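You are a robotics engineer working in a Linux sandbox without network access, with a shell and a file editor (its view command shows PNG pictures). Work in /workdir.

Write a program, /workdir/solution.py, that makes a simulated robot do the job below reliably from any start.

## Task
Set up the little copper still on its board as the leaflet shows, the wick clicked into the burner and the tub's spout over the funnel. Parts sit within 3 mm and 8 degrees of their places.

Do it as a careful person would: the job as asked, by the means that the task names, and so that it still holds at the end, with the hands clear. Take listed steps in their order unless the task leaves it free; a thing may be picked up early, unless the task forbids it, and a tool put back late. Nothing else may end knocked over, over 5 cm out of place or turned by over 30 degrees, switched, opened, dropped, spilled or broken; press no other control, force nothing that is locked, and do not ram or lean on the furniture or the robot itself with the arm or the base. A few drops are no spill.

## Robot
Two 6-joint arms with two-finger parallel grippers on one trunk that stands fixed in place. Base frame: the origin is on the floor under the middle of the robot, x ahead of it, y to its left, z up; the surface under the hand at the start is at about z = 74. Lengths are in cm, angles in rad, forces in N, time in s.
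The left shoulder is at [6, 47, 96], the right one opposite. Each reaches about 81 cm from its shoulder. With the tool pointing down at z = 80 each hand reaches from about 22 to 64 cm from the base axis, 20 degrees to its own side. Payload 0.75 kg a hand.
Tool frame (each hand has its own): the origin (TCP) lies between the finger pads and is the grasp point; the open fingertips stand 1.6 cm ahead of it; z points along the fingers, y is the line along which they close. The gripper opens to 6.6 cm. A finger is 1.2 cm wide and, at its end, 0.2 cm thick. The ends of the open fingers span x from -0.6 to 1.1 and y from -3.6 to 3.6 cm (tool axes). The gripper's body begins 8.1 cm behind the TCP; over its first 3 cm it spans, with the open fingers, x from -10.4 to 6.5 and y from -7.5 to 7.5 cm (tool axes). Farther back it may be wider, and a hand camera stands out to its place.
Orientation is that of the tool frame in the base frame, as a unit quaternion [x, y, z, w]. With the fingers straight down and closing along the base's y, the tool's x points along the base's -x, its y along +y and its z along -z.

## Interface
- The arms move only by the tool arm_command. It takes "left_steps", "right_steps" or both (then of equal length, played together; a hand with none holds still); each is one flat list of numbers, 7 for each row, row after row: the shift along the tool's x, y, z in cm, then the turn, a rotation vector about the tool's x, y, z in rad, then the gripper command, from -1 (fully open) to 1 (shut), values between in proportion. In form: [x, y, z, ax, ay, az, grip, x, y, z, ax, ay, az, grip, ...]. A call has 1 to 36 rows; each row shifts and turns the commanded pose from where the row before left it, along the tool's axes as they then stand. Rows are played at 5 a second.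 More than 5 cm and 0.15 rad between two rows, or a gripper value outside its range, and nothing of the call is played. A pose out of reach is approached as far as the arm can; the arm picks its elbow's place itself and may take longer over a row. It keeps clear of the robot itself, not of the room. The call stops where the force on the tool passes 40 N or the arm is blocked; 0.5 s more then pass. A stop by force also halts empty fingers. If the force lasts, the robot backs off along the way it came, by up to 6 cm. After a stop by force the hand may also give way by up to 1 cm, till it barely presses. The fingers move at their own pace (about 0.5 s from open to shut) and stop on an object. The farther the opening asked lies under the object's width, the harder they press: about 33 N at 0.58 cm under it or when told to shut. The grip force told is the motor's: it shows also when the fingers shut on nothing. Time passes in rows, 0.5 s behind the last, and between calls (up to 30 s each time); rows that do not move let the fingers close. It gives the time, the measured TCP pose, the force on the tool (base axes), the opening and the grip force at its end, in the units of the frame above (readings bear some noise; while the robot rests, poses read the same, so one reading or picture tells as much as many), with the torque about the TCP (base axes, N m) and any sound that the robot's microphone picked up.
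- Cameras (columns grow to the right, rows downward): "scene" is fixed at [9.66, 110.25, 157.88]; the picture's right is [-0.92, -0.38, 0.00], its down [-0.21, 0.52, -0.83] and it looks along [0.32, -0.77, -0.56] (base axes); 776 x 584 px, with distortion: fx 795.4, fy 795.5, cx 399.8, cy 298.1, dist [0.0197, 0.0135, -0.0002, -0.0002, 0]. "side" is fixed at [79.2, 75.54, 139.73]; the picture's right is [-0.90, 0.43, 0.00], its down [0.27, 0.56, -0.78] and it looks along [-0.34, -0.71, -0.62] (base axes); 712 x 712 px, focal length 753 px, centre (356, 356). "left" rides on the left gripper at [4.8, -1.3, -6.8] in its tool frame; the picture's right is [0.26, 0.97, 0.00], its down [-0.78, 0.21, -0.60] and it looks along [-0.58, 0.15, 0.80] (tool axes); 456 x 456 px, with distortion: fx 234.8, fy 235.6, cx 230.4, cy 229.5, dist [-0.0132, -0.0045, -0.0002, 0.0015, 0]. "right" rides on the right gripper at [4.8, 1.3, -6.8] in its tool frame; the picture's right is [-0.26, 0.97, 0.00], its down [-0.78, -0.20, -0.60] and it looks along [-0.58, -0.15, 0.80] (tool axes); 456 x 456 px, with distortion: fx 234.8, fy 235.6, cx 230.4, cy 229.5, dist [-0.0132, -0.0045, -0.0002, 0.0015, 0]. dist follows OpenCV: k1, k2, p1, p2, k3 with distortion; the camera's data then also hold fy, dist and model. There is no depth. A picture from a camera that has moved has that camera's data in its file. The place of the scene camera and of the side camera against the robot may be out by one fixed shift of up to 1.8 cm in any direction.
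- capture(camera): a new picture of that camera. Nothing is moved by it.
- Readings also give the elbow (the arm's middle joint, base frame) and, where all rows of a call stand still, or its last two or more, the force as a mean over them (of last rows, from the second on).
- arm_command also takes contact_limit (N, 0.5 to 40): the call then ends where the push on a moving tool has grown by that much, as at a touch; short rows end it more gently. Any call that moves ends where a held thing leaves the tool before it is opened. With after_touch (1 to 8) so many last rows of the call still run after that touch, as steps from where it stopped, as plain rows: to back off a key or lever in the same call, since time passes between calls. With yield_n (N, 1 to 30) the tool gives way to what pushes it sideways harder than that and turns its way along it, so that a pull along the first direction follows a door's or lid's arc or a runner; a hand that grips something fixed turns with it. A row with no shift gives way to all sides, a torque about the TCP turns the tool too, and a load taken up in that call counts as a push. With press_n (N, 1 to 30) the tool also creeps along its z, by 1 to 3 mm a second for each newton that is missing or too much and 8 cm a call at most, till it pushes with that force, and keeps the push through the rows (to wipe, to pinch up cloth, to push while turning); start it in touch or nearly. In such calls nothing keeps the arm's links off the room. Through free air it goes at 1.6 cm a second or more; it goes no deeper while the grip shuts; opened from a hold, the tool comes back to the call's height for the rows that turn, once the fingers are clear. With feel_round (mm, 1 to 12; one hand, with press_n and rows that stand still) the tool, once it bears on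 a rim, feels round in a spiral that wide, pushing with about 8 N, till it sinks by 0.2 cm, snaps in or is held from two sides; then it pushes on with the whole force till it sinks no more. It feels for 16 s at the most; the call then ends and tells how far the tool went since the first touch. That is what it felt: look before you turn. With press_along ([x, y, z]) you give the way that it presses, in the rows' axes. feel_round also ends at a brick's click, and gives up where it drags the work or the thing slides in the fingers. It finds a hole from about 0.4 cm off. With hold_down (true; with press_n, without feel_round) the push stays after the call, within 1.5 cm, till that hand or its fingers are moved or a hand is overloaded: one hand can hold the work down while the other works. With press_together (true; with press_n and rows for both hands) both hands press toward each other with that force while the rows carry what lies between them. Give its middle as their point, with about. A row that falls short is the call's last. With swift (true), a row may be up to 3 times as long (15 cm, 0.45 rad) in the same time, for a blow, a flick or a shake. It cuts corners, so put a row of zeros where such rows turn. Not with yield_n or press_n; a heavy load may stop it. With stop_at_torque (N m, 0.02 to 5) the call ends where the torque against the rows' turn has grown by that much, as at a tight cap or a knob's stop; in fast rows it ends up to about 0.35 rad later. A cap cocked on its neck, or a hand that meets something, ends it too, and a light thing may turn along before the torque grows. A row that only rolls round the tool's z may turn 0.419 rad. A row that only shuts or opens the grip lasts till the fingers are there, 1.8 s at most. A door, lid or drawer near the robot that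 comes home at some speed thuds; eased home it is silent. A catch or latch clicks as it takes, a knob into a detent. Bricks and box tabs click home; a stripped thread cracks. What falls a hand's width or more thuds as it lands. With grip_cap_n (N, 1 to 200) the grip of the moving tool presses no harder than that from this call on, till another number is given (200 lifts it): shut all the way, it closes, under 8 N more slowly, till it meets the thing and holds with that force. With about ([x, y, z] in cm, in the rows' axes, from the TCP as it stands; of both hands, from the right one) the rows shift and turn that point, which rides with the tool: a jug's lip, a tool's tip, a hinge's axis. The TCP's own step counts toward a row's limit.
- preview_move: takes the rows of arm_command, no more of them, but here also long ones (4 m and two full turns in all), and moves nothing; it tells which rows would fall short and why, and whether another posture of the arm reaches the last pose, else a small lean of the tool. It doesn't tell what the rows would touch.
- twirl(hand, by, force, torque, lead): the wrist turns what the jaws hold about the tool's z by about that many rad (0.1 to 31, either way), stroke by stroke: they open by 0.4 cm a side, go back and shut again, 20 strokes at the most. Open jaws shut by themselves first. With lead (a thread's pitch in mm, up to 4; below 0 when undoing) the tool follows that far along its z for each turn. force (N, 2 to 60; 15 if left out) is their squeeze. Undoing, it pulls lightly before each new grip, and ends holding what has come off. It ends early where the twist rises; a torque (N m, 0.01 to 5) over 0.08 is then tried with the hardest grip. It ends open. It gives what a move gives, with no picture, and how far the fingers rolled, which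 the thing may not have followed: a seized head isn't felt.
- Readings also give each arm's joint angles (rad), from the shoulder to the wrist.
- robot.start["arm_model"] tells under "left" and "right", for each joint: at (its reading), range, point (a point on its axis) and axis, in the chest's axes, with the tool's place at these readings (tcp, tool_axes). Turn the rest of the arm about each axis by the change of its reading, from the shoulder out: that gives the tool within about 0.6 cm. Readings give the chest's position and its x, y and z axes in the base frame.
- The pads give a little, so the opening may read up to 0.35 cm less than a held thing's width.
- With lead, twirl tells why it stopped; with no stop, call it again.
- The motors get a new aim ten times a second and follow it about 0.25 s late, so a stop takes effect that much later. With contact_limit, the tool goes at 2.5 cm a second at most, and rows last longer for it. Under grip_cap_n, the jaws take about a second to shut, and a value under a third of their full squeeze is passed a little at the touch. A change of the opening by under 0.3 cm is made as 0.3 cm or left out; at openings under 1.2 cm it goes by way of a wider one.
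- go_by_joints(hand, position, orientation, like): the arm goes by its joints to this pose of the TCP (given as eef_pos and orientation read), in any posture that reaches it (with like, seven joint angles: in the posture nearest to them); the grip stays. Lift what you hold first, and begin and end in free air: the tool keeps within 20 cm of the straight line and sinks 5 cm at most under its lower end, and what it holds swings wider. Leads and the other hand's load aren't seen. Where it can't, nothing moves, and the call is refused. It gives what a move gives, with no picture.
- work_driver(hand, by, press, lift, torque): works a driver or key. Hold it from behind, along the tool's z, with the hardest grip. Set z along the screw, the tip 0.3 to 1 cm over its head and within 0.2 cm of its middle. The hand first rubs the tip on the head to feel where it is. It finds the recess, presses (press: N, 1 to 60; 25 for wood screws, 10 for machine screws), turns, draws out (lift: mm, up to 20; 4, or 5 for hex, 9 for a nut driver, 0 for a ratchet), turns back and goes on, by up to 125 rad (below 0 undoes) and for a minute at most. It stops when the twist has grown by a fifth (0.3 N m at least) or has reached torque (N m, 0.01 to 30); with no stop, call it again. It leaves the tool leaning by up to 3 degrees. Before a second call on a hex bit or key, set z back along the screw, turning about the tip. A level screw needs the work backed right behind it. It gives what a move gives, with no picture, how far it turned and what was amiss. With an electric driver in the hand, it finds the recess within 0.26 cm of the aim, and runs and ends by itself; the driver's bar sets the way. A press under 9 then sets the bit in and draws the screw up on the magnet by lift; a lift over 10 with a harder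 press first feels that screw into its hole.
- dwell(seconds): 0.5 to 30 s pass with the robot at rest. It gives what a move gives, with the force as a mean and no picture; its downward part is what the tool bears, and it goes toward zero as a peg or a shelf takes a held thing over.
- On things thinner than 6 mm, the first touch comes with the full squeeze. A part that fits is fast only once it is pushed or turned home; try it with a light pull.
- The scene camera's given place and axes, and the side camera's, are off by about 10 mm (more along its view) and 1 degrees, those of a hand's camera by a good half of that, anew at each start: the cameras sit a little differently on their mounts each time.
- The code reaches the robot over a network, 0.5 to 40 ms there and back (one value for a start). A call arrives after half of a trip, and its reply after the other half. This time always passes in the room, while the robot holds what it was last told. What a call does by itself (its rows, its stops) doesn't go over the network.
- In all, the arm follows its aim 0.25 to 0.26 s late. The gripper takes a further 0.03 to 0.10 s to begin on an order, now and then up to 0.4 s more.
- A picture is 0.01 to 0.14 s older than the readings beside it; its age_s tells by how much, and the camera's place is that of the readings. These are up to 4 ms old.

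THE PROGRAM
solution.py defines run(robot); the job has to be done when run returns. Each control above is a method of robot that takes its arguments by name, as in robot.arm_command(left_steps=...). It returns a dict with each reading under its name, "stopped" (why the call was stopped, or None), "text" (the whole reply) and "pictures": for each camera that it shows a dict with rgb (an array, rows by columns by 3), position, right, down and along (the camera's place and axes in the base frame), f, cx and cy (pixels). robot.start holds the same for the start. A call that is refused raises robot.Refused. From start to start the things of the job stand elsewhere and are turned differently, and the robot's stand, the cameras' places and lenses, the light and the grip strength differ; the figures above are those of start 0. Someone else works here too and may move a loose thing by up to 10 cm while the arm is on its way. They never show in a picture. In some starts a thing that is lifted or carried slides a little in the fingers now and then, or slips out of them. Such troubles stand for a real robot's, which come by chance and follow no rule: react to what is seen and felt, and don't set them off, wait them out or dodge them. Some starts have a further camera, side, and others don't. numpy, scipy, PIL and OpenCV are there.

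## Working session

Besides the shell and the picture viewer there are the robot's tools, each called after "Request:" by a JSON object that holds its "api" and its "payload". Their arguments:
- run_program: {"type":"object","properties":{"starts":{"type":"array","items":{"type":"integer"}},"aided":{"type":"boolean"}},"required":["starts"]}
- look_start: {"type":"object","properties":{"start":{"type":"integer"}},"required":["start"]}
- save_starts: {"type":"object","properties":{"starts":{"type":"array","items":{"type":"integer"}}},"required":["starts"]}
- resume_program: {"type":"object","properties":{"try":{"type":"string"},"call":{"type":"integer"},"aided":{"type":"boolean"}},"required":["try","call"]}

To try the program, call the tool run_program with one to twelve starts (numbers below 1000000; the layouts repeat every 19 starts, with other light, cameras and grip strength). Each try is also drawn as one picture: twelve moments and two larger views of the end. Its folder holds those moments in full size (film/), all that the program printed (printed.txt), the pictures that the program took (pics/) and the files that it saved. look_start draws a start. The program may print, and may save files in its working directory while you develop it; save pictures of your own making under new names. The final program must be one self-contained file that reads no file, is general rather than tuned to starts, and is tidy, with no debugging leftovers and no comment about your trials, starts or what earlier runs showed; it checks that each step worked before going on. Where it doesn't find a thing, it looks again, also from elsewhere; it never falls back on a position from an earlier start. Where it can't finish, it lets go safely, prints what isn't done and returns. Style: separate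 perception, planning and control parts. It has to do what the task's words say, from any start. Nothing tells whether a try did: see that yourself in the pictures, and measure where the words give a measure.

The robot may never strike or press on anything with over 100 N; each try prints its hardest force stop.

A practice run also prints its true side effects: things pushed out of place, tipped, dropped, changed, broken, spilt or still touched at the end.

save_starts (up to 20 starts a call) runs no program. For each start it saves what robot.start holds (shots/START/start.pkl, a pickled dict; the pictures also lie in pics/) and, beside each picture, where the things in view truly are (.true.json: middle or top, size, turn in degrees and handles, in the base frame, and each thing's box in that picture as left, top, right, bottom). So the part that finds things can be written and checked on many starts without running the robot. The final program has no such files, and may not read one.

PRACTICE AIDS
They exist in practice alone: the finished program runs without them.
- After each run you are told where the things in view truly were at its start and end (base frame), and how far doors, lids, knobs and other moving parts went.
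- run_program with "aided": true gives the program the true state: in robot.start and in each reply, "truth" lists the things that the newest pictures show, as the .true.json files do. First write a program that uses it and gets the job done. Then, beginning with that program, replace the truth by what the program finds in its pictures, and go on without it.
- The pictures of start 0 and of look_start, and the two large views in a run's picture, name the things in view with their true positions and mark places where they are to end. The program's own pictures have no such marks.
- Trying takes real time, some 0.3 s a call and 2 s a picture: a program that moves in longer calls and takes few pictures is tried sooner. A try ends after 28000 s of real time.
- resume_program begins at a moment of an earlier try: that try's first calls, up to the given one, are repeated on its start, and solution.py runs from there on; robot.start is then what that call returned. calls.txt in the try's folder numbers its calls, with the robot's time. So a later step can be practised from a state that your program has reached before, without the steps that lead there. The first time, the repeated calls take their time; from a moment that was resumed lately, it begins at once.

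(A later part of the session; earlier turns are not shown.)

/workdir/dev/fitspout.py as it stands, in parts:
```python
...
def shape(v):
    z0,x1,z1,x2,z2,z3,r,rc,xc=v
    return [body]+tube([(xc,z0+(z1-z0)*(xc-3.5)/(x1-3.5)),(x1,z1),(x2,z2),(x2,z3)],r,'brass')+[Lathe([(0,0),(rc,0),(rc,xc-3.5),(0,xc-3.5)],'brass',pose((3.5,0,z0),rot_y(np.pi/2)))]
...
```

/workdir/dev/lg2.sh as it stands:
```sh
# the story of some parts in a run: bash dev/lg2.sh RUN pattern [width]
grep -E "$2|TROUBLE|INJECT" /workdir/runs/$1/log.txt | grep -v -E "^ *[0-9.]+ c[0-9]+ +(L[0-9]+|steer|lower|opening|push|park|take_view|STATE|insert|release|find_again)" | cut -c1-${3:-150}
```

```bash
cd /workdir && cat src/m_job.py src/g_finder.py
```

```text
# =====================================================================================
# The job
# =====================================================================================

SEARCH_ORDER = [(name,) for name in ("board", "holder", "leaflet", "boiler", "tub", "trivet", "pillar", "coil", "helmet",
                                     "burner", "flask")] + [ALIKE, ("wick",)]


class Job:
    MOST_STEPS, MOST_TROUBLES = 80, 16

    def __init__(self, robot):
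        self.rig = Rig(robot)
        self.belief, self.handler = self.rig.belief, Handler(self.rig)
        self.todo, self.stocked, self.silent_presses = list(SEATS), False, 0

    def take_stock(self):
        """Finds everything from above; the wick is so small that it gets a closer look afterwards."""
        self.belief.add_thing("holder", pose())
        self.belief.add_thing("pipe", IN_HOLDER["pipe"], (0.08, 0.08, 0.05, 0.015, 0.01, 0.01), "holder")
        pictures = self.rig.survey(self.rig.new_survey())
        for side in SIDES:
            if calibrate(self.belief, [picture for picture in pictures if picture.side == side]) < 0.8:
                raise Trouble(f"the {side} camera does not show its fingers clearly")
        for names in SEARCH_ORDER:
            self.rig.doubted.update(self.rig.search(pictures, names))
        self.rig.doubted.add("wick")
        self.belief.table_edges = find_table(self.belief, pictures)
        self.stocked = True

    def review(self):
        """Takes a closer look at the part last done, and at the next one's base, if they look wrong."""
        done = [name for name in SEATS if name not in self.todo and name != "wick"]
        for name in done:
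            if name in self.rig.doubted and name in (done[-1], SEATS[self.todo[0]].base):
                if self.rig.still_there(name) and sits_on(self.belief, name, SEATS[name]):
                    self.rig.doubted.discard(name)
                else:
                    self.belief.hand_over(name, None)
                    self.rig.doubted.add(name)
                    self.todo.insert(0, name)

    def step(self):
        """Does the next thing that is due, whatever has happened before."""
        rig, belief, handler = self.rig, self.belief, self.handler
        for side in SIDES:
            handler.recover(side)
        lost = rig.find_lost(("board", "holder", "leaflet"))
        self.review()
        lost += rig.find_lost(self.todo)
        name = self.todo[0]
        for side in SIDES:
            if rig.held(side):
                return handler.place(name, SEATS[name]) if lost and rig.held(side) == name else self.put_down(side)
        if sits_on(belief, name, SEATS[name]):
            handler.settle(name, SEATS[name])
            if name == "wick":
                self.click_wick()
            self.todo.remove(name)
        else:
            try:
                move = plan_move(belief, self.todo)
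            except Trouble:
                rig.doubted.add(name)
                raise
            failed = belief.failed_grips.get(move.name, ())
            belief.failed_grips[move.name] = (*failed, move.column.tool)
            handler.pick(move.column)
            handler.place(move.name, move.seat)
            belief.failed_grips[move.name] = failed

    def put_down(self, side):
        """Sets a held part down on a free place; failing that, it is lowered by touch."""
        name = self.rig.held(side)
        try:
            self.handler.place(name, plan_refuge(self.belief, name, self.handler.holds[side]))
        except Trouble:
            if self.rig.held(side):
                self.handler.give_up(name)
            raise

    def click_wick(self):
        if not self.handler.press_wick():
            self.silent_presses += 1
            if self.silent_presses < 3:
                raise Trouble("the wick has not clicked")
            print("Not sure: the wick was pressed hard, but no click was heard")

    def inspect(self):
        """Looks the finished still over from both ends."""
        watched, scores = ["boiler", "helmet", "flask", "funnel", "tub", "pipe", "thermometer"], {}
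        for target in ("thermometer", "funnel"):
            for side in islice(self.rig.vantages(target, 26), 1):
                for name, score in self.rig.look([side], watched).items():
                    scores[name] = max(score, scores.get(name, 0))
        for name in watched + ["spout"]:
            if scores.get(name, 1) < 0.5 or (name in SEATS and not sits_on(self.belief, name, SEATS[name])):
                print(f"Not sure: the {name} does not seem to be in its place any more")

    def clear_hands(self):
        """Sets down what the hands still hold, and takes them away."""
        for side in SIDES:
            with suppress(Trouble):
                if self.rig.held(side):
                    self.put_down(side)
            with suppress(Trouble):
                self.handler.recover(side)
        for side in SIDES * 2:
            with suppress(Trouble):
                self.rig.park(side)

    def run(self):
        troubles = 0
        for _ in range(self.MOST_STEPS):
            if not self.todo or troubles > self.MOST_TROUBLES:
                break
            try:
                self.step() if self.stocked else self.take_stock()
            except Trouble as trouble:
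                troubles += 1
                print("Trying again:", trouble)
        with suppress(Trouble):
            if not self.todo:
                self.inspect()
        self.clear_hands()
        print("Not done: " + ", ".join(self.todo) if self.todo else "The still is set up.")


def run(robot):
    Job(robot).run()

# =====================================================================================
# Perception: finding a thing whose pose is unknown, first by its colours, then by its edges
# =====================================================================================


class Sought:
    """A thing with whatever rides on it, and about a hundred spots on it with their paints."""

    def __init__(self, belief, name):
        self.names = [name] + [other for other in belief.things() if other != name and belief.root(other) == name]
        self.shape = list(SHAPES[name])
        for rider in self.names[1:]:
            self.shape += placed(SHAPES[rider], inverse(belief.pose(name)) @ belief.pose(rider))
        spacings = np.array([0.3 + solid.reach / 20 for solid in self.shape])
        skins = [skin_of([solid], spacing) for solid, spacing in zip(self.shape, spacings)]
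        areas = [len(skin) for skin in skins] * spacings ** 2
        dice = np.random.default_rng(0)
        spots = [(point, solid.paint) for solid, skin, share in zip(self.shape, skins, areas / areas.sum())
                 for point in dice.permutation(skin)[:int(min(7, 50 / len(skins)) + 80 * share)]]
        self.spots, self.paints = (np.array(column) for column in zip(*spots))
        self.middle = self.spots.mean(0)
        self.extent = np.linalg.norm(self.spots - self.middle, axis=1).mean()


@cache
def resting_poses(name):
    """The ways in which a part may stand or lie on the table: one for each side of its profile's hull."""
    hull = ConvexHull(skin_of(SHAPES[name], 0.2)[:, 1:].round(1))
    long = np.linalg.norm(np.diff(hull.points[hull.simplices], axis=1), axis=-1)[:, 0] > 0.7
    tilts = wrap(-np.pi / 2 - heading(hull.equations[long]))
    return on_table(name, rot_about(0, thinned((tilts if name in KEYED else np.abs(tilts))[:, None], 0.2)[:, 0]))


def on_table(name, turns):
    return pose(np.outer(TABLE - (skin_of(SHAPES[name], 0.3) @ turns[:, 2].T).min(0), UP), turns)


class Clues:
    """What a picture's colours show that the known things do not explain."""

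    def __init__(self, belief, picture, sought):
        belief.recall(picture)
        self.picture, self.sought, self.view = picture, sought, belief.pose((picture.side, "camera"))
        solids = belief.solids(skip=[(picture.side, "palm")])
        eye, (columns, rows) = self.view[:3, 3], picture.size // 4
        rays = picture.rays(self.view, grid(np.arange(rows), np.arange(columns))[:, ::-1] * 4 + 1.5)
        depth, which = cast(solids, eye, rays)
        ground = (eye + rays * (eye[2] - TABLE) / np.maximum(-rays[:, 2:], 1e-3))[:, :2]
        outside = ((ground < TABLE_SPAN[0]) | (ground > TABLE_SPAN[1])).any(1)
        depth[outside & ~picture.table_top[::2, ::2].ravel()] = 0

        def widened(values):
            wide = cv2.dilate(values.reshape(rows, columns).astype(np.float32), np.ones((3, 3)))
            return cv2.resize(wide, picture.tints.shape[1::-1], interpolation=cv2.INTER_NEAREST)

        self.depth = -widened(-np.minimum(depth, 1e3))
        shown = np.array([solid.paint for solid, _ in solids] + ["table"])[which]
        explained = np.maximum(picture.paints["table"], np.max(list(picture.paints.values()), axis=0) - 4)
        for paint in set(shown):
            explained = np.maximum(explained, np.where(widened(shown == paint), picture.paints[paint], -9))
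        kinds, self.kind = np.unique(sought.paints, return_inverse=True)
        gains = [cv2.GaussianBlur(np.clip((picture.paints[paint] - explained) / 3, -1, 1), (0, 0), 0.6) for paint in kinds]
        self.main = gains[self.kind[0]]
        gains = [gain if paint == "table" else np.maximum(gain, np.minimum(self.main, 0.4))
                 for gain, paint in zip(gains, kinds)]
        window = (int(2.2 * sought.extent * picture.focal[0] / (eye[2] - TABLE)) | 1,) * 2
        self.gains = np.array([gain - gain.clip(0) * cv2.blur(gain.clip(0), window) for gain in gains])

    def guesses(self, rests, count, dice):
        """Poses that put some spot of the thing onto a pixel of its main paint."""
        pixels = np.argwhere((self.gains[self.kind[0]] > 0.3) & (self.depth > 8))[:, ::-1] * 2 + 0.5
        if not len(pixels):
            return np.zeros((0, 4, 4))
        rays = self.picture.rays(self.view, dice.choice(pixels, count))
        poses = pose(rotation=rot_z(dice.uniform(0, 2 * np.pi, count))) @ dice.choice(rests, count)
        spots = apply(poses, dice.choice(self.sought.spots, (count, 1)))[:, 0]
        return shifted(poses, self.view[:3, 3] + rays * (spots[:, 2:] - self.view[2, 3]) / rays[:, 2:] - spots)

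    def _pixels(self, points):
        """Where points lie in the picture at half size, and whether they are in plain view."""
        pixels = self.picture.project(self.view, points)
        x, y = np.moveaxis(np.clip(pixels, 0, self.picture.size - 1).astype(int) // 2, -1, 0)
        in_front = np.linalg.norm(points - self.view[:3, 3], axis=-1) < self.depth[y, x] + 1
        return x, y, self.picture.holds(pixels) & in_front

    def weigh(self, poses):
        """For each pose: the mean gain of the thing's spots, and the share of them in plain view."""
        x, y, plain = self._pixels(apply(poses, self.sought.spots))
        return np.array([(self.gains[self.kind, y, x] * plain).mean(-1), plain.mean(-1)])

    def wrong_face(self, place):
        """How clearly the top's middle speaks against the thing: the dial is white, the funnel's hollow is dull."""
        sign = {"thermometer": 1, "funnel": -1}.get(self.sought.names[0], 0)
        points = apply(place, grid((-0.7, 0, 0.7), (-0.7, 0, 0.7), [3.2]))
        x, y, plain = self._pixels(points)
        if place[2, 2] < 0.9 or not plain.all() or unit(self.view[:3, 3] - points[4])[2] < 0.4:
            return 0.0
        return np.clip(sign * (0.55 - np.median(self.picture.tints[y, x, 2])) / 0.15, 0, 1)

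    def spill(self, place):
        """The share of the thing's outline beyond which its paint goes on."""
        outline = Outline(self.picture, self.view, {None: (self.sought.shape, place)}, [None])
        pixels = outline.pixels + 2.9 * outline.normals
        if not len(pixels):
            return 0.0
        solids = [(solid, place @ solid.place) for solid in self.sought.shape]
        x, y = pixels.T.astype(int) // 2
        counted = (cast(solids, self.view[:3, 3], self.picture.rays(self.view, pixels))[1] < 0) & (self.depth[y, x] > 8)
        return (self.main[y, x] > 0.3)[counted].sum() / (counted.sum() + 3)


@dataclass
class Find:
    """A pose that was checked against the pictures, and the belief that follows if it is taken."""
    mark: float
    place: np.ndarray
    spread: tuple
    belief: Belief
    spout_seen: bool


class Finder:
    """Looks for one thing in some pictures; with nearby, only around the place where it was last seen."""

    STANDING = (0.8, 0.8, 0.01, 0.002, 0.002, 0.1)
    LYING = (0.5, 0.5, 0.03, 0.015, 0.015, 0.3)
    LOOSE = (0.5, 0.5, 0.5, 0.3, 0.3, 0.3)
    HINTED = (0.3, 0.3, 0.1, 0.03, 0.03, 0.05)

    def __init__(self, belief, pictures, name, nearby=False):
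        self.name, self.pictures, self.sought, self.nearby = name, pictures, Sought(belief, name), nearby
        self.belief, self.dice = belief, np.random.default_rng(0)
        self.clues = self._clues(belief, [])

    def _clues(self, belief, known):
        belief = belief.branch()
        belief.shape.update({name: [] for name in self.sought.names} | {self.name: known})
        if self.name not in belief.value:
            belief.forget(self.name)
        return [Clues(belief, picture, self.sought) for picture in self.pictures]

    def _fill(self, poses):
        gain, plain = sum(clues.weigh(poses) for clues in self.clues)
        return gain / (plain + 0.5)

    def _distinct(self, poses, spacing, count):
        """The best of the poses that lie at least spacing apart."""
        fills = self._fill(poses)
        poses = poses[np.argsort(-fills)[:(fills > -0.1).sum()]]
        centres = apply(poses, self.sought.middle[None])[:, 0]
        return poses[np.isin(centres[:, 0], thinned(centres, spacing)[:count, 0])][:count]

    def _in_leaflet(self, poses, half_width):
        """Whether the thing would lie in or behind the leaflet, whose print and corners look like many things."""
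        if self.name == "leaflet" or "leaflet" not in self.belief.shape:
            return np.zeros(len(poses), bool)
        across, behind, _ = apply(inverse(self.belief.pose("leaflet")) @ poses, self.sought.middle[None])[:, 0].T
        return (behind > -1.3) & (np.abs(across) < half_width)

    def finds(self, rests, spread, count=5):
        """The few poses that suit the colours best, each checked."""
        poses = np.vstack([clues.guesses(rests, 2400 // len(self.clues), self.dice) for clues in self.clues])
        possible = ((poses[:, :2, 3] > (23, -64)) & (poses[:, :2, 3] < (76, 74))).all(1) & ~self._in_leaflet(poses, 26)
        if self.nearby:
            possible &= np.linalg.norm(poses[:, :2, 3] - self.belief.pose(self.name)[:2, 3], axis=1) < 14
        best = self._distinct(poses[possible], 1.5, 2 * count)
        if not len(best):
            return []
        free, size, middle = spread == self.LOOSE, self.sought.extent, self.sought.middle
        for scale in np.geomspace(0.3 * size, 0.15, 6):
            steps = self.dice.normal(size=(len(best), 40, 6)) * scale * [1, 1, free, free / size, free / size, 1 / size]
            steps[:, :8] = np.outer(np.arange(8) * np.pi / 4, np.eye(6)[5])
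            trials = nudged((best @ pose(middle)).repeat(40, 0), steps.reshape(-1, 6)) @ pose(-middle)
            best = trials.reshape(-1, 40, 4, 4)[np.arange(len(best)), self._fill(trials).reshape(-1, 40).argmax(1)]
        return [self.check(place, spread) for place in self._distinct(best, 1.0, count)]

    def check(self, place, spread):
        """Fits a pose to the edges in the clearest pictures."""
        belief = self.belief.branch()
        belief.add_thing(self.name, place, spread)
        plain = np.array([clues.weigh(place[None])[1, 0] for clues in self.clues])
        marks, weights, spout_seen = [0.0], [4], False
        for index in np.argsort(-plain)[:min(4, (plain > 0.2).sum())]:
            clues = self.clues[index]
            belief.recall(clues.picture)
            fit = Fit(belief, clues.picture, self.sought.names)
            fit.commit()
            spout_seen |= fit.scores.get("spout", 0) > 0.8
            seen = clues.view @ inverse(belief.pose((clues.picture.side, "camera"))) @ belief.pose(self.name)
            gain, share = clues.weigh(seen[None])[:, 0]
            if fit.scores:
                marks.append(np.mean(list(fit.scores.values())) + 0.3 * gain / (share + 0.01)
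                             - 0.5 * clues.spill(seen) - 0.3 * clues.wrong_face(seen))
                weights.append(share * min(fit.outline.contour.sum(), 50))
        mark = np.average(marks, weights=weights) - 0.05 * (spread == self.LOOSE) - self._oddness(belief)
        return Find(mark, belief.pose(self.name), spread, belief, spout_seen)

    def _oddness(self, belief):
        """What speaks against a part's pose: it has tipped, is in the leaflet, the board or the holder, or floats."""
        if self.name not in SEATS:
            return 0.0
        place = belief.pose(self.name)
        points = apply(place, self.sought.spots)
        height = points[:, 2].min() - TABLE
        gaps = {name: distance_to(SHAPES[name], apply(inverse(belief.pose(name)), points)).min() for name in belief.things()
                if name in ("board", "holder") or (height > 0.4 and name not in (*self.sought.names, "leaflet"))}
        sunk = -min(gaps.get("board", 0), gaps.get("holder", 0))
        return (0.06 * (self.name != "wick" and not upright(place)) + 0.3 * self._in_leaflet(place[None], 22.5)[0]
                + np.clip(0.5 * sunk - 0.06, 0, 0.13) + np.clip(0.3 * min([height, *gaps.values()]) - 0.12, 0, 0.2))

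    def attitudes(self, middle):
        """Checks every way of lying with the thing's middle at a point, on the table or on something low."""
        rests = resting_poses(self.name)
        poses = [pose(rotation=rot_z(turn)) @ rest for rest in rests
                 for turn in np.arange(0, 6.2, 0.63 if abs(rest[2, 2]) < 0.98 else 7)]
        shifts = middle - apply(np.array(poses), self.sought.middle[None])[:, 0]
        finds = [self.check(shifted(place, shift * (1, 1, 0)), self.LYING) for place, shift in zip(poses, shifts)]
        finds += [self.check(shifted(place, shift), self.LOOSE) for place, shift in zip(poses, shifts) if shift[2] > 0.4]
        best = max(finds, key=lambda other: other.mark)
        return [best, self.check(best.place, self.LOOSE)]

    def all_finds(self, hints, tipped):
        """Standing anywhere, at the hinted poses and, if it may have tipped, lying anywhere."""
        finds = self.finds(pose(TABLE * UP)[None], self.STANDING) + [self.check(place, self.HINTED) for place in hints]
        if self.name == "wick" or (tipped and self.name in SEATS):
            anyhow = on_table(self.name, Rotation.random(200, random_state=0).as_matrix())
            finds += self.finds(resting_poses(self.name), self.LYING, 3)
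            finds += self.finds(shifted(anyhow, np.outer(np.linspace(0, 1.5, 200), UP)), self.LOOSE, 3)
            finds.sort(key=lambda find: -find.mark)
            middles = apply(np.array([find.place for find in finds]).reshape(-1, 4, 4), self.sought.middle[None])[:, 0]
            for middle in thinned(middles, 2 + self.sought.extent)[:2] if finds else ():
                finds += self.attitudes(middle)
        return finds

    def best_turn(self, find):
        """With the thing's main solid taken as known, its other solids tell how it is turned."""
        middle = pose(apply(find.place, self.sought.shape[0].middle))
        poses = middle @ pose(rotation=rot_z(np.arange(0, 360, 3) * DEG)) @ inverse(middle) @ find.place
        gain, plain = sum(clues.weigh(poses) for clues in self._clues(find.belief, self.sought.shape[:1]))
        fills = gain / (plain.max() + 0.5)
        peaks = fills - np.median([np.roll(fills, shift) for shift in range(-7, 8)], axis=0)
        finds = {index: self.check(poses[index], find.spread) for index in {0, 60, fills.argmax(), peaks.argmax()}}
        return finds[max(finds, key=lambda index: finds[index].mark + fills[index] + 0.3 * finds[index].spout_seen)]


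def find_things(belief, pictures, hints, tipped=False, nearby=False):
    """Finds things that look alike, each in a place of its own, and tells the belief; returns their marks.

    hints lists the things, each with the poses at which it is likely to be. The tub counts only with its spout.
    """
    names = list(hints)
    finders = [Finder(belief, pictures, name, nearby) for name in names]
    choices = [finder.all_finds(hints[finder.name], tipped) for finder in finders]
    spots = [[pose((*find.place[:2, 3], TABLE)) for find in finds if find.mark > 0.85] for finds in choices]
    for index, (finder, finds) in enumerate(zip(finders, choices)):
        finds += [finder.check(spot, Finder.STANDING) for spot in sum(spots[:index] + spots[index + 1:], [])]
        choices[index] = sorted([find for find in finds if find.mark > 0.4], key=lambda find: -find.mark)[:12] + [None]

    def worth(choice):
        finds = [find for find in choice if find]
        return sum(find.mark for find in finds) - sum(np.linalg.norm(a.place[:3, 3] - b.place[:3, 3]) < 3
                                                      for a, b in combinations(finds, 2))

    marks = {}
    for name, find in zip(names, max(product(*choices), key=worth)):
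        find = find and Finder(belief, pictures, name).best_turn(find)
        if find and find.mark > 0.7:
            belief.adopt(find.belief)
            if name != "tub" or find.spout_seen:
                marks[name] = find.mark
    return marks


def find_table(belief, pictures):
    """The table's edges, as lines round the places that most pictures with a free view of them show as bare table."""
    xs, ys, belief = np.arange(18.0, 76), np.arange(-56.0, 68), belief.branch()
    spots = grid(xs, ys, [TABLE])
    votes = np.zeros(len(spots))
    for picture in pictures:
        belief.recall(picture)
        view = belief.pose((picture.side, "camera"))
        pixels, rays = picture.project(view, spots), spots - view[:3, 3]
        plain = picture.holds(pixels) & (unit(rays)[:, 2] < -0.5)
        plain[plain] = np.isinf(cast(belief.solids(skip=[(picture.side, "palm")]), view[:3, 3], unit(rays[plain]))[0])
        x, y = pixels[plain].T.astype(int) // 2
        votes[plain] += np.where(picture.paints["table"][y, x] > 0, 1, -1.5)
    bare = cv2.morphologyEx((votes > 0).astype(np.uint8).reshape(len(xs), -1), cv2.MORPH_OPEN, np.ones((5, 5)))
    if bare.sum() < 1000:
        raise Trouble("the table's top was not seen well")
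    return ConvexHull(spots[bare.ravel() > 0, :2]).equations
```

```bash
cd /workdir && sed -n '75,125p' runs/050_start112/log.txt | cut -c1-190; grep -n "wick" runs/050_start112/log.txt | sed -n '1,4p' | cut -c1-200; cat dev/see.py
```

```text
 181.3 c105   release wick seat(None [42. 52. 75.]) ['left'] <<run_path>.Site object at 0x7fa6faa44200>
 183.7 c106    opening 3.50 -> 3.49
 183.7 c107    L28 l wick=78 moved [ 0.41 -0.02  0.07] | hel89 w3.49
 186.7 c109    L29 l wick=70 moved [-0.46  0.01 -0.01] | hel92 w3.49
 188.4 c110    settle wick [0.09 0.   0.01 2.11 0.   1.33]
 188.4 c110  STATE 110 ['wick']
 188.4 c110  pick wick col(left [41.87 50.41 76.25] lean0 b-91 rise10.4)
 198.5 c112   L30 l wick=82 moved [ 0.06 -0.02 -0.  ] | boi95 tri87 hel90 the93 w3.98
 200.0 c114   L31 l wick=81 moved [-0.02  0.04 -0.  ] | boi91 tri87 hel84 bur85 the88 w3.98
 201.3 c116   L32 l wick=69 moved [-0.01  0.02  0.  ] | boi93 tri83 bur89 w3.98
 201.3 c116   TROUBLE in pick the wick is not where it was believed to be
 201.3 c116  STATE 116 ['wick']
 203.4 c117  find_again wick
 203.4 c117   park right
 208.5 c118   take_view left [41.94 52.03 74.99] ['wick']
 211.2 c120   park right
 211.2 c120   take_view left [41.94 52.03 74.99] ['wick']
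 218.1 c123   found ['wick'] 2 {'wick': (0.86, [42.1, 52.1, 75.0], 90, -91)} 4.5s
 218.1 c123  pick wick col(left [42.04 50.49 76.27] lean1 b-91 rise10.4)
 232.5 c125   L33 l wick=80 moved [-0.11 -0.1  -0.03] | boi93 tri88 hel90 the92 w3.98
 234.0 c127   L34 l wick=84 moved [-0.02 -0.   -0.05] | boi92 tri86 hel88 bur78 the91 w3.98
 235.2 c129   L35 l wick=67 moved [-0.01  0.    0.  ] | boi93 tri83 bur84 w3.98
 235.2 c129   TROUBLE in pick the wick is not where it was believed to be
 235.2 c129  STATE 129 ['wick']
 237.3 c130  find_again wick
 237.3 c130   park right
 237.3 c130   take_view left [41.94 52.01 74.96] ['wick']
 240.1 c132   park right
 240.1 c132   take_view left [41.94 52.01 74.96] ['wick']
 246.9 c135   found ['wick'] 2 {'wick': (0.85, [42.1, 52.1, 75.0], 90, -89)} 4.4s
 246.9 c135  pick wick col(left [42.07 50.52 76.23] lean0 b-89 rise10.5)
 260.7 c137   L36 l wick=83 moved [-0.12 -0.12 -0.  ] | boi95 tri88 hel89 the93 w3.98
 262.3 c139   L37 l wick=79 moved [ 0.01  0.01 -0.01] | boi91 tri85 hel87 bur84 the91 w3.98
 263.6 c141   L38 l wick=69 moved [-0.  0.  0.] | boi93 tri86 w3.98
 263.6 c141   TROUBLE in pick the wick is not where it was believed to be
 263.6 c141  STATE 141 ['wick']
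 265.6 c142  find_again wick
 265.6 c142   park right
 265.6 c142   take_view left [41.94 52.02 74.99] ['wick']
 268.4 c144   park right
 268.4 c144   take_view left [41.94 52.02 74.99] ['wick']
 275.2 c147   found ['wick'] 2 {'wick': (0.83, [42.1, 52.1, 75.0], 90, -90)} 4.4s
 275.2 c147  pick wick col(left [42.04 50.54 76.23] lean0 b-90 rise10.5)
 289.2 c149   L39 l wick=81 moved [-0.12 -0.12 -0.  ] | boi93 tri87 hel90 the95 w3.98
 290.7 c151   L40 l wick=80 moved [ 0.   -0.01 -0.01] | boi92 tri86 hel87 bur76 the90 w3.98
 291.9 c153   L41 l wick=66 moved [-0.  0.  0.] | boi92 tri85 w3.98
 291.9 c153   TROUBLE in pick the wick is not where it was believed to be
 291.9 c153  STATE 153 ['wick']
 294.0 c154  find_again wick
 294.0 c154   park right
 294.0 c154   take_view left [41.93 52.03 75.  ] ['wick']
16:  34.4 c24  found ['wick'] 10 {'wick': (0.92, [62.0, 8.8, 75.0], 89, 49)} 19.4s
18:  34.4 c24  find_again wick
20:  67.0 c25   take_view left [62.02  8.82 75.  ] ['wick']
22:  70.3 c27   take_view left [62.02  8.82 75.  ] ['wick']
# python dev/see.py RUN i j k ... [half=..] [n=..] [raw=1|2]: overlays of looks (belief after the look)
exec(open('/workdir/dev/util.py').read())
def load_look(run,i):
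    d=U(open(f'/workdir/runs/{run}/looks/{i:03d}.pkl','rb')).load()
    if len(d)==8: d=(d[0],[(d[1],d[2],d[4])],d[3],*d[5:])
    D,P,w,val,par,T=d
    B0=Belief(); B0.__dict__=D; B0.shape={n:SHAPES[n] if n in SHAPES else FINGERS[n[1]] for n in D['shape']}; pics=[]
    for side,arms,d in P:
        d['rgb']=cv2.imdecode(d['rgb'],1); p=Picture(side,d); p.arms=arms; pics.append(p)
    B=B0.branch(); B.value,B.parent=val,par
    return B0,B,pics,w,T
if __name__=='__main__':
    o=dict(half=100,n=3,raw=0); o.update({a.split('=')[0]:int(a.split('=')[1]) for a in sys.argv[2:] if '=' in a}); ims=[]
    for raw in ((0,),(1,),(0,1))[o['raw']]:
      for i in [int(a) for a in sys.argv[2:] if '=' not in a]:
        B0,B,pics,w,T=load_look(sys.argv[1],i)
        for p in pics:
            c=None if o['half']>=228 else p.project(B.pose((p.side,'camera')),apply(B.pose(w[0]),part_points(w[0]).mean(0)))
            z=1290/o['n']/2/o['half']
            im=draw(p,None,c,o['half'],z,1.3) if raw else overlay(B,p,centre=c,half=o['half'],zoom=z,gain=1.3,r=10)
            cv2.putText(im,f'{i} {p.side}',(5,18),0,.55,(255,255,255),1); ims.append(im)
    sheet(ims,'/workdir/v/a.png',o['n'])
```

```bash
cd /workdir && python dev/see.py 050_start112 29 31 32 half=45 n=3 raw=2 && cat src/f_tracker.py && grep -n "wick" src/c_parts.py
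```

```text
class Fit:
    """Lays the edges of some bodies onto a picture's, as far as the belief's doubts allow.

    scores tells how well each body that shows fits, with the tub's spout as an entry of its own,
    and counts tells on how many points that rests.
    """

    NOISE = np.array([0.015, 0.015, 0.015, 0.002, 0.002, 0.002, 0.3])
    FEWEST = 12

    def __init__(self, belief, picture, names):
        self.belief, self.picture = belief, picture
        camera = (picture.side, "camera")
        self.view = belief.pose(camera)
        self.bodies = {name: body for name, body in belief.bodies().items() if name != (picture.side, "palm")}
        self.names, self.scores, self.counts = list(names), {}, {}
        self.outline = self._outline(np.zeros(7 * len(names)))
        if len(self.outline.pixels) < self.FEWEST:
            return
        self.slopes = np.vstack([np.pad(belief.relative(name, camera), ((0, 1), (0, 0))) for name in names])
        self.noise = np.diag(np.tile(self.NOISE ** 2, len(names)))
        self.spread = self.slopes @ belief.cov @ self.slopes.T + self.noise
        self.steps = self._search()
        for blur in (2.2, 1.4, 0.9):
            self._refine(blur)
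        points = {name: (self.outline.body == index) & self.outline.contour for index, name in enumerate(names)}
        if "tub" in points:
            points["spout"] = points["tub"] & (self.outline.solid > 0)
        for name, own in points.items():
            if own.sum() >= (8 if name == "spout" else self.FEWEST):
                self.scores[name], self.counts[name] = self.weight[own].mean() / 0.8, own.sum()

    def _outline(self, steps):
        moved = {name: (self.bodies[name][0], nudged(self.bodies[name][1], step[:6]))
                 for name, step in zip(self.names, steps.reshape(-1, 7))}
        return Outline(self.picture, self.view, {**self.bodies, **moved}, self.names)

    def _search(self):
        """Tries many likely steps, then ever finer changes of the best ones."""
        outline, dice = self.outline, np.random.default_rng(0)
        values, vectors = np.linalg.eigh(self.spread)
        root = vectors * np.sqrt(np.maximum(values, 0))
        _, sizes, axes = np.linalg.svd(outline.rates @ root / np.sqrt(len(outline.rates)), full_matrices=False)
        if sizes[0] < 1.0:
            return np.zeros(len(root))
        root, sizes = root @ axes[sizes > 0.5].T, sizes[sizes > 0.5]
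        some = dice.permutation(len(outline.pixels))[:250]
        moves = (outline.moves[some] @ root).reshape(-1, len(sizes)).T
        trials = 1.3 * dice.normal(size=(2000, len(sizes)))
        for radius in np.geomspace(np.clip(sizes[0] / 3, 1.5, 6), 0.8, 7):
            pixels = outline.pixels[some] + (trials @ moves).reshape(len(trials), -1, 2)
            nearness = self.picture.edge_nearness(pixels, outline.normals[some], radius).mean(1)
            best = trials[np.argsort(0.5 * (trials ** 2).sum(1) - 70 * nearness)[:50]]
            trials = np.repeat(best, 12, axis=0)
            trials = np.r_[best, trials + np.minimum(0.7 * radius / sizes, 0.6) * dice.normal(size=trials.shape)]
        return root @ best[0]

    def _refine(self, blur):
        self.outline = self._outline(self.steps)
        where, worth = self.outline.candidates(round(2.5 * blur + 1))
        drawn = self.outline.rates @ (self.steps * np.tile([1, 1, 1, 1, 1, 1, 0], len(self.names)))
        for _ in range(4):
            target, self.weight = soft_match(where, worth, self.outline.rates @ self.steps - drawn, blur)
            self.target = target + drawn
            weights, pull = self._information(self.weight / blur ** 2)
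            self.steps = self.spread @ np.linalg.solve(np.eye(len(pull)) + weights @ self.spread, pull)

    def _information(self, weight):
        weighted = self.outline.rates.T * weight
        return weighted @ self.outline.rates, weighted @ self.target

    def commit(self, least=0.6):
        """Teaches the belief what the bodies show that fit well enough."""
        good = [index for index, name in enumerate(self.names) if self.scores.get(name, 0) >= least]
        if good:
            self.belief.learn(self.slopes, self.noise, *self._information(self.weight * np.isin(self.outline.body, good)))


SURE = 0.7
JOLT = np.array([1, 1, 1, 0.25, 0.25, 0.25])


def jolt(belief, name, size):
    """Allows for a thing having moved by about size; what it rests on keeps it from sinking."""
    slant, freedom = abs(belief.pose(name)[2, 2]), np.ones(6)
    if belief.parent[name] in SHAPES:
        freedom = (1, 1, 0.15, 0.5, 0.5, 1)
    elif belief.parent[name] is None and not 0.04 < slant < 0.998:
        freedom = (1, 1, 0, 0, 0, 0.4 if slant > 0.5 else 2)
    belief.shake(name, size * JOLT * freedom)


def fit_in_turn(belief, pictures, names):
    """Teaches the belief what each of the pictures shows of a group of things."""
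    fits = []
    for picture in pictures:
        fits.append(Fit(belief, picture, names))
        fits[-1].commit(SURE)
    return fits


def agreement(fits, name):
    """A thing's mean score over the pictures that show it, the tub's with its spout's; 1 if none does."""
    shown = [(fit.scores[key], min(fit.counts[key], 80)) for fit in fits
             for key in [name] + ["spout"] * (name == "tub") if key in fit.scores]
    return np.average(np.array(shown)[:, 0], weights=np.array(shown)[:, 1]) if shown else 1.0


def track(belief, pictures, watched):
    """Follows the things near the cameras, group by group; returns the best score of each that shows.

    The watched things come last, and are also sought farther from where they are believed to be.
    """
    groups, scores = {}, {}
    for name in belief.things():
        if name != "leaflet" and any(np.linalg.norm(belief.pose(name)[:3, 3] - picture.told[:3, 3]) < 42 for picture in pictures):
            groups.setdefault(belief.root(name), []).append(name)
    for names in sorted(groups.values(), key=lambda names: (any(name in watched for name in names), -len(names))):
        best = fit_in_turn(belief.branch(), pictures, names)
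        for name, size in product([name for name in names if name in watched], (0.25, 0.9)):
            to_beat = max(agreement(best, name) + 0.07 + 0.05 * size, SURE)
            if to_beat < 0.96:
                trial = belief.branch()
                jolt(trial, name, size)
                fits = fit_in_turn(trial, [fit.picture for fit in sorted(best, key=lambda fit: -fit.counts.get(name, 0))], names)
                if agreement(fits, name) > to_beat and any(name in fit.scores for fit in fits):
                    best = fits
        belief.adopt(best[0].belief)
        for fit in best:
            scores.update({name: max(score, scores.get(name, 0)) for name, score in fit.scores.items()})
    return scores


def calibrate(belief, pictures):
    """Learns from the fingers in a hand's pictures how its camera sits; returns how well they fit in the end."""
    camera, fingers = (pictures[0].side, "camera"), [(pictures[0].side, sign) for sign in FINGERS]

    def attempt(shift):
        trial, marks = belief.branch(), []
        trial.value[camera] = shifted(belief.value[camera], shift)
        for picture in pictures:
            trial.recall(picture)
            fit = Fit(trial, picture, fingers)
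            marks.append(min(fit.scores.get(finger, 0) for finger in fingers))
            if marks[-1] > SURE:
                fit.commit()
        return np.mean(marks), trial

    best = (0.0, belief)
    for shift in sorted(grid(*[np.linspace(-1.5, 1.5, 5)] * 3), key=np.linalg.norm)[:117]:
        best = max(best, attempt(shift), key=lambda pair: pair[0])
        if best[0] > 0.9:
            break
    again = attempt(best[1].value[camera][:3, 3] - belief.value[camera][:3, 3])
    mark, trial = again if again[0] > best[0] - 0.02 else best
    belief.adopt(trial)
    return mark
38:    "wick": [Lathe([(0, 0), (0.58, 0), (0.58, 0.83), (1, 0.83), (1, 1.76), (0, 1.76)], "steel"),
119:    "wick": Hold(1.0, 0.9, 0.35),
136:ANYHOW = {"wick": Hold(1.15, 0.75, 0.35, skews=SKEWS),
143:    "wick": Seat("burner", pose((0, 0, 1.77)), 0.83, early=0.35),
```

View /workdir/v/a.png

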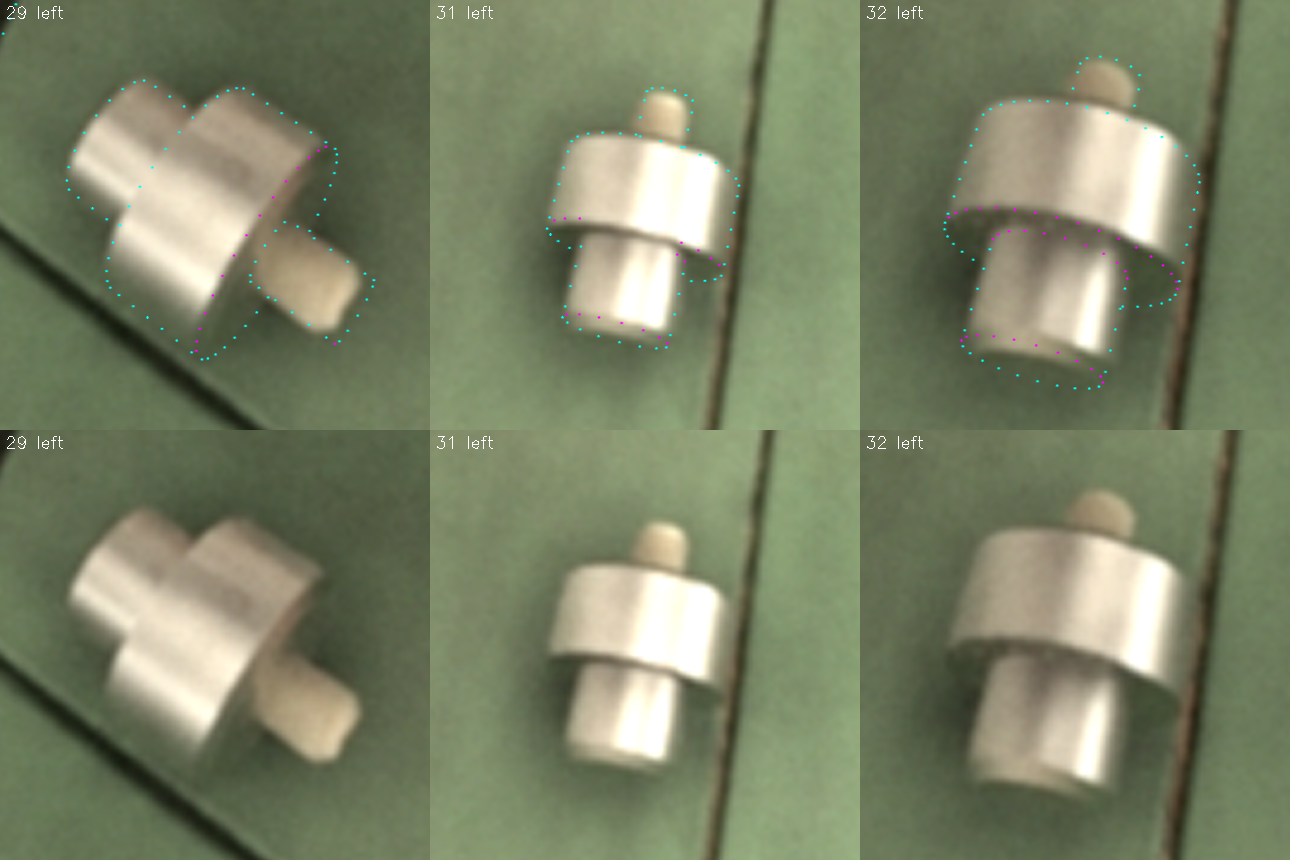

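```bash
cd /workdir && for r in 127 137 301 303; do echo == $r; grep -B3 -A0 "TROUBLE" runs/050_start$r/log.txt | cut -c1-150; done; bash dev/lg2.sh 050_start127 "wick" 170
```

```text
== 127
 323.7 c198   L37 l wick=79 moved [ 0.01  0.02 -0.  ] | hol97 tri88 w4.03
 325.0 c200   L38 l wick=78 moved [ 0.    0.01 -0.  ] | hol86 tri87 w4.03
 326.2 c202   L39 l wick=68 moved [-0.  0. -0.] | hol78 tri87 w4.03
 326.2 c202   TROUBLE in pick the wick is not where it was believed to be
--
 359.2 c214   L41 l wick=84 moved [-0.48  0.5  -0.46] | hol90 the87 tri93 w4.00
 360.9 c216   L42 l wick=74 moved [ 0.42  0.29 -0.11] | hol76 tri90 w4.00
 363.1 c218   REPLY arm_command stopped in row 2 (left hand): the force on the tool passed its limit at 52 N (the readings are from after the stop); t
 363.8 c219   TROUBLE in pick the left arm stopped: stopped in row 2 (left hand): the force on the tool passed its limit at 52 N (the readings are fro
== 137
 171.5 c106    opening 3.20 -> 3.23
 171.5 c107    L27 l wick=66 moved [-0.   -0.01 -0.  ] | sie93 w3.23
 174.0 c109    L28 l wick=68 moved [-0.    0.   -0.01] | hol93 sie94 w3.23
 174.0 c109    TROUBLE in release the wick is not where it was believed to be
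 174.0 c109   TROUBLE in place the wick is not where it was believed to be
== 301
  87.4 c32   L1 l burner=91 moved [-0.04 -0.06  0.  ] | hel96 sie97 w6.60
  88.7 c34   L2 l burner=88 moved [-0.02 -0.    0.  ] | hel94 sie97 w6.60
  89.8 c36   L3 l burner=22 moved [ 0.02  0.02 -0.  ] | hel91 sie95 w6.60
  89.8 c36   TROUBLE in pick the burner is not where it was believed to be
--
 180.4 c104   L22 l wick=71 moved [ 0.13  0.04 -0.28] |  w4.34
 182.2 c106   L23 l wick=71 moved [-0.26  0.   -0.42] | boi96 w4.34
 182.2 c107   L24 l wick=70 moved [ 0.02 -0.01 -0.01] | boi97 w4.34
 184.6 c109   TROUBLE in pick the left arm stopped: out of reach
--
 217.5 c113   L26 l wick=73 moved [ 0.03 -0.01  0.01] |  w4.34
 218.9 c115   L27 l wick=72 moved [-0.03 -0.14  0.13] |  w4.34
 222.6 c119   L28 l wick=65 moved [0. 0. 0.] |  w4.34
 222.6 c119   TROUBLE in pick the wick is not where it was believed to be
--
 297.8 c162   L44 l wick=79 moved [ 0.02  0.02 -0.  ] | boi95 hel92 w3.98
 299.2 c164   L45 l wick=80 moved [-0.04  0.   -0.  ] | boi95 hel93 w3.98
 300.4 c166   L46 l wick=69 moved [ 0. -0. -0.] | boi96 hel83 w3.98
 300.4 c166   TROUBLE in pick the wick is not where it was believed to be
== 303
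 135.4 c75   L15 l wick=81 moved [-0.06  0.08 -0.04] | boi96 tri90 w4.03
 136.9 c77   L16 l wick=82 moved [-0.    0.03 -0.04] | boi94 tri90 w4.03
 138.2 c79   L17 l wick=40 moved [ 0.01  0.01 -0.  ] | boi97 tri88 w4.03
 138.2 c79   TROUBLE in pick the wick is not where it was believed to be
  33.7 c24  found ['wick'] 10 {'wick': (0.89, [35.9, 32.6, 74.4], 62, -111)} 19.6s
  73.0 c30   found ['wick'] 2 {'wick': (0.85, [35.3, 30.5, 75.0], 90, 83)} 4.4s
 310.4 c194  pick wick col(left [35.52 31.6  76.22] lean13 b85 rise10.5)
 326.2 c202   TROUBLE in pick the wick is not where it was believed to be
 341.8 c209   found ['wick'] 2 {'wick': (0.79, [36.1, 32.5, 74.4], 62, -125)} 4.4s
 341.8 c209  pick wick col(left [34.97 31.   76.26] lean18 b-125 rise10.3)
 363.8 c219   TROUBLE in pick the left arm stopped: stopped in row 2 (left hand): the force on the tool passed its limit at 52 N (the readings are from after the stop); t
 383.1 c225   found ['wick'] 2 {'wick': (0.82, [35.8, 30.3, 75.0], 89, 84)} 4.6s
 383.1 c225  pick wick col(left [35.9  31.67 76.26] lean15 b84 rise10.5)
 415.7 c247  place wick seat(None [48. 50. 75.])
 435.2 c266    settle wick [ 0.12  0.71  0.01 -0.29 -1.65  1.02]
 435.2 c266  pick wick col(left [50.13 48.85 75.99] lean30 b-11 rise10.5)
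 450.3 c281  place wick seat(burner )
 481.2 c314    settle wick [-0.04  0.12 -0.06  0.4   0.34 -0.  ]
 481.2 c314  settle wick [-0.04  0.12 -0.06 -0.    0.    0.  ]
 481.2 c314  press_wick
```

```bash
cd /workdir && python dev/see.py 050_start127 39 40 41 42 half=50 n=4 raw=2 && cp v/a.png v/b.png && python dev/see.py 050_start301 21 22 23 24 26 28 half=50 n=6 raw=2 && python - <<'E'
import cv2,numpy as np
a,b=cv2.imread('/workdir/v/b.png'),cv2.imread('/workdir/v/a.png'); w=min(a.shape[1],b.shape[1])
cv2.imwrite('/workdir/v/a.png',np.vstack([a[:,:w],b[:,:w]]))
E
bash dev/lg2.sh 050_start301 "wick" 170; sed -n '/pick wick/,$p' runs/050_start301/log.txt | head -12 | cut -c1-150
```

```text
  33.5 c24  found ['wick'] 10 {'wick': (0.89, [69.1, 31.8, 74.4], 63, 165)} 6.7s
  74.8 c30   found ['wick'] 2 {'wick': (0.86, [69.1, 31.7, 74.5], 63, 161)} 4.3s
  89.8 c36   TROUBLE in pick the burner is not where it was believed to be
 157.6 c102  pick wick col(left [67.6  32.18 76.29] lean18 b6 rise10.3)
 184.6 c109   TROUBLE in pick the left arm stopped: out of reach
 184.6 c109  pick wick col(left [67.87 32.31 76.01] lean18 b3 rise10.8)
 222.6 c119   TROUBLE in pick the wick is not where it was believed to be
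 236.6 c125   found ['wick'] 2 {'wick': (0.85, [66.9, 32.8, 75.0], 90, -27)} 4.5s
 236.6 c125  pick wick col(left [67.88 31.98 76.28] lean21 b-5 rise10.5)
 274.8 c142  place wick seat(None [50. 54. 75.])
 292.2 c160    settle wick [-0.04  0.02  0.08 -1.65 -1.38  1.31]
 292.2 c160  pick wick col(left [51.04 52.75 76.25] lean0 b-51 rise10.5)
 300.4 c166   TROUBLE in pick the wick is not where it was believed to be
 312.8 c171   found ['wick'] 2 {'wick': (0.84, [49.9, 53.9, 75.0], 90, -50)} 7.5s
 312.8 c171  pick wick col(left [50.97 52.71 76.27] lean15 b129 rise10.5)
 341.1 c187  place wick seat(None [46. 30. 75.])
 361.1 c208    settle wick [0.02 0.05 0.11 0.82 0.   0.51]
 361.1 c208  pick wick col(left [45.96 27.52 75.87] lean38 b-90 rise10.5)
 387.0 c226  place wick seat(burner )
 425.8 c271    settle wick [-0.    0.03 -0.07  0.74  0.65  0.  ]
 425.8 c271  settle wick [-0.    0.03 -0.07  0.   -0.    0.  ]
 425.8 c271  press_wick
 157.6 c102  pick wick col(left [67.6  32.18 76.29] lean18 b6 rise10.3)
 180.4 c104   L22 l wick=71 moved [ 0.13  0.04 -0.28] |  w4.34
 182.2 c106   L23 l wick=71 moved [-0.26  0.   -0.42] | boi96 w4.34
 182.2 c107   L24 l wick=70 moved [ 0.02 -0.01 -0.01] | boi97 w4.34
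 184.6 c109   TROUBLE in pick the left arm stopped: out of reach
 184.6 c109  STATE 109 ['wick']
 184.6 c109  pick wick col(left [67.87 32.31 76.01] lean18 b3 rise10.8)
 215.9 c111   L25 l wick=71 moved [-0.04 -0.02 -0.1 ] |  w4.34
 217.5 c113   L26 l wick=73 moved [ 0.03 -0.01  0.01] |  w4.34
 218.9 c115   L27 l wick=72 moved [-0.03 -0.14  0.13] |  w4.34
 222.6 c119   L28 l wick=65 moved [0. 0. 0.] |  w4.34
 222.6 c119   TROUBLE in pick the wick is not where it was believed to be
```

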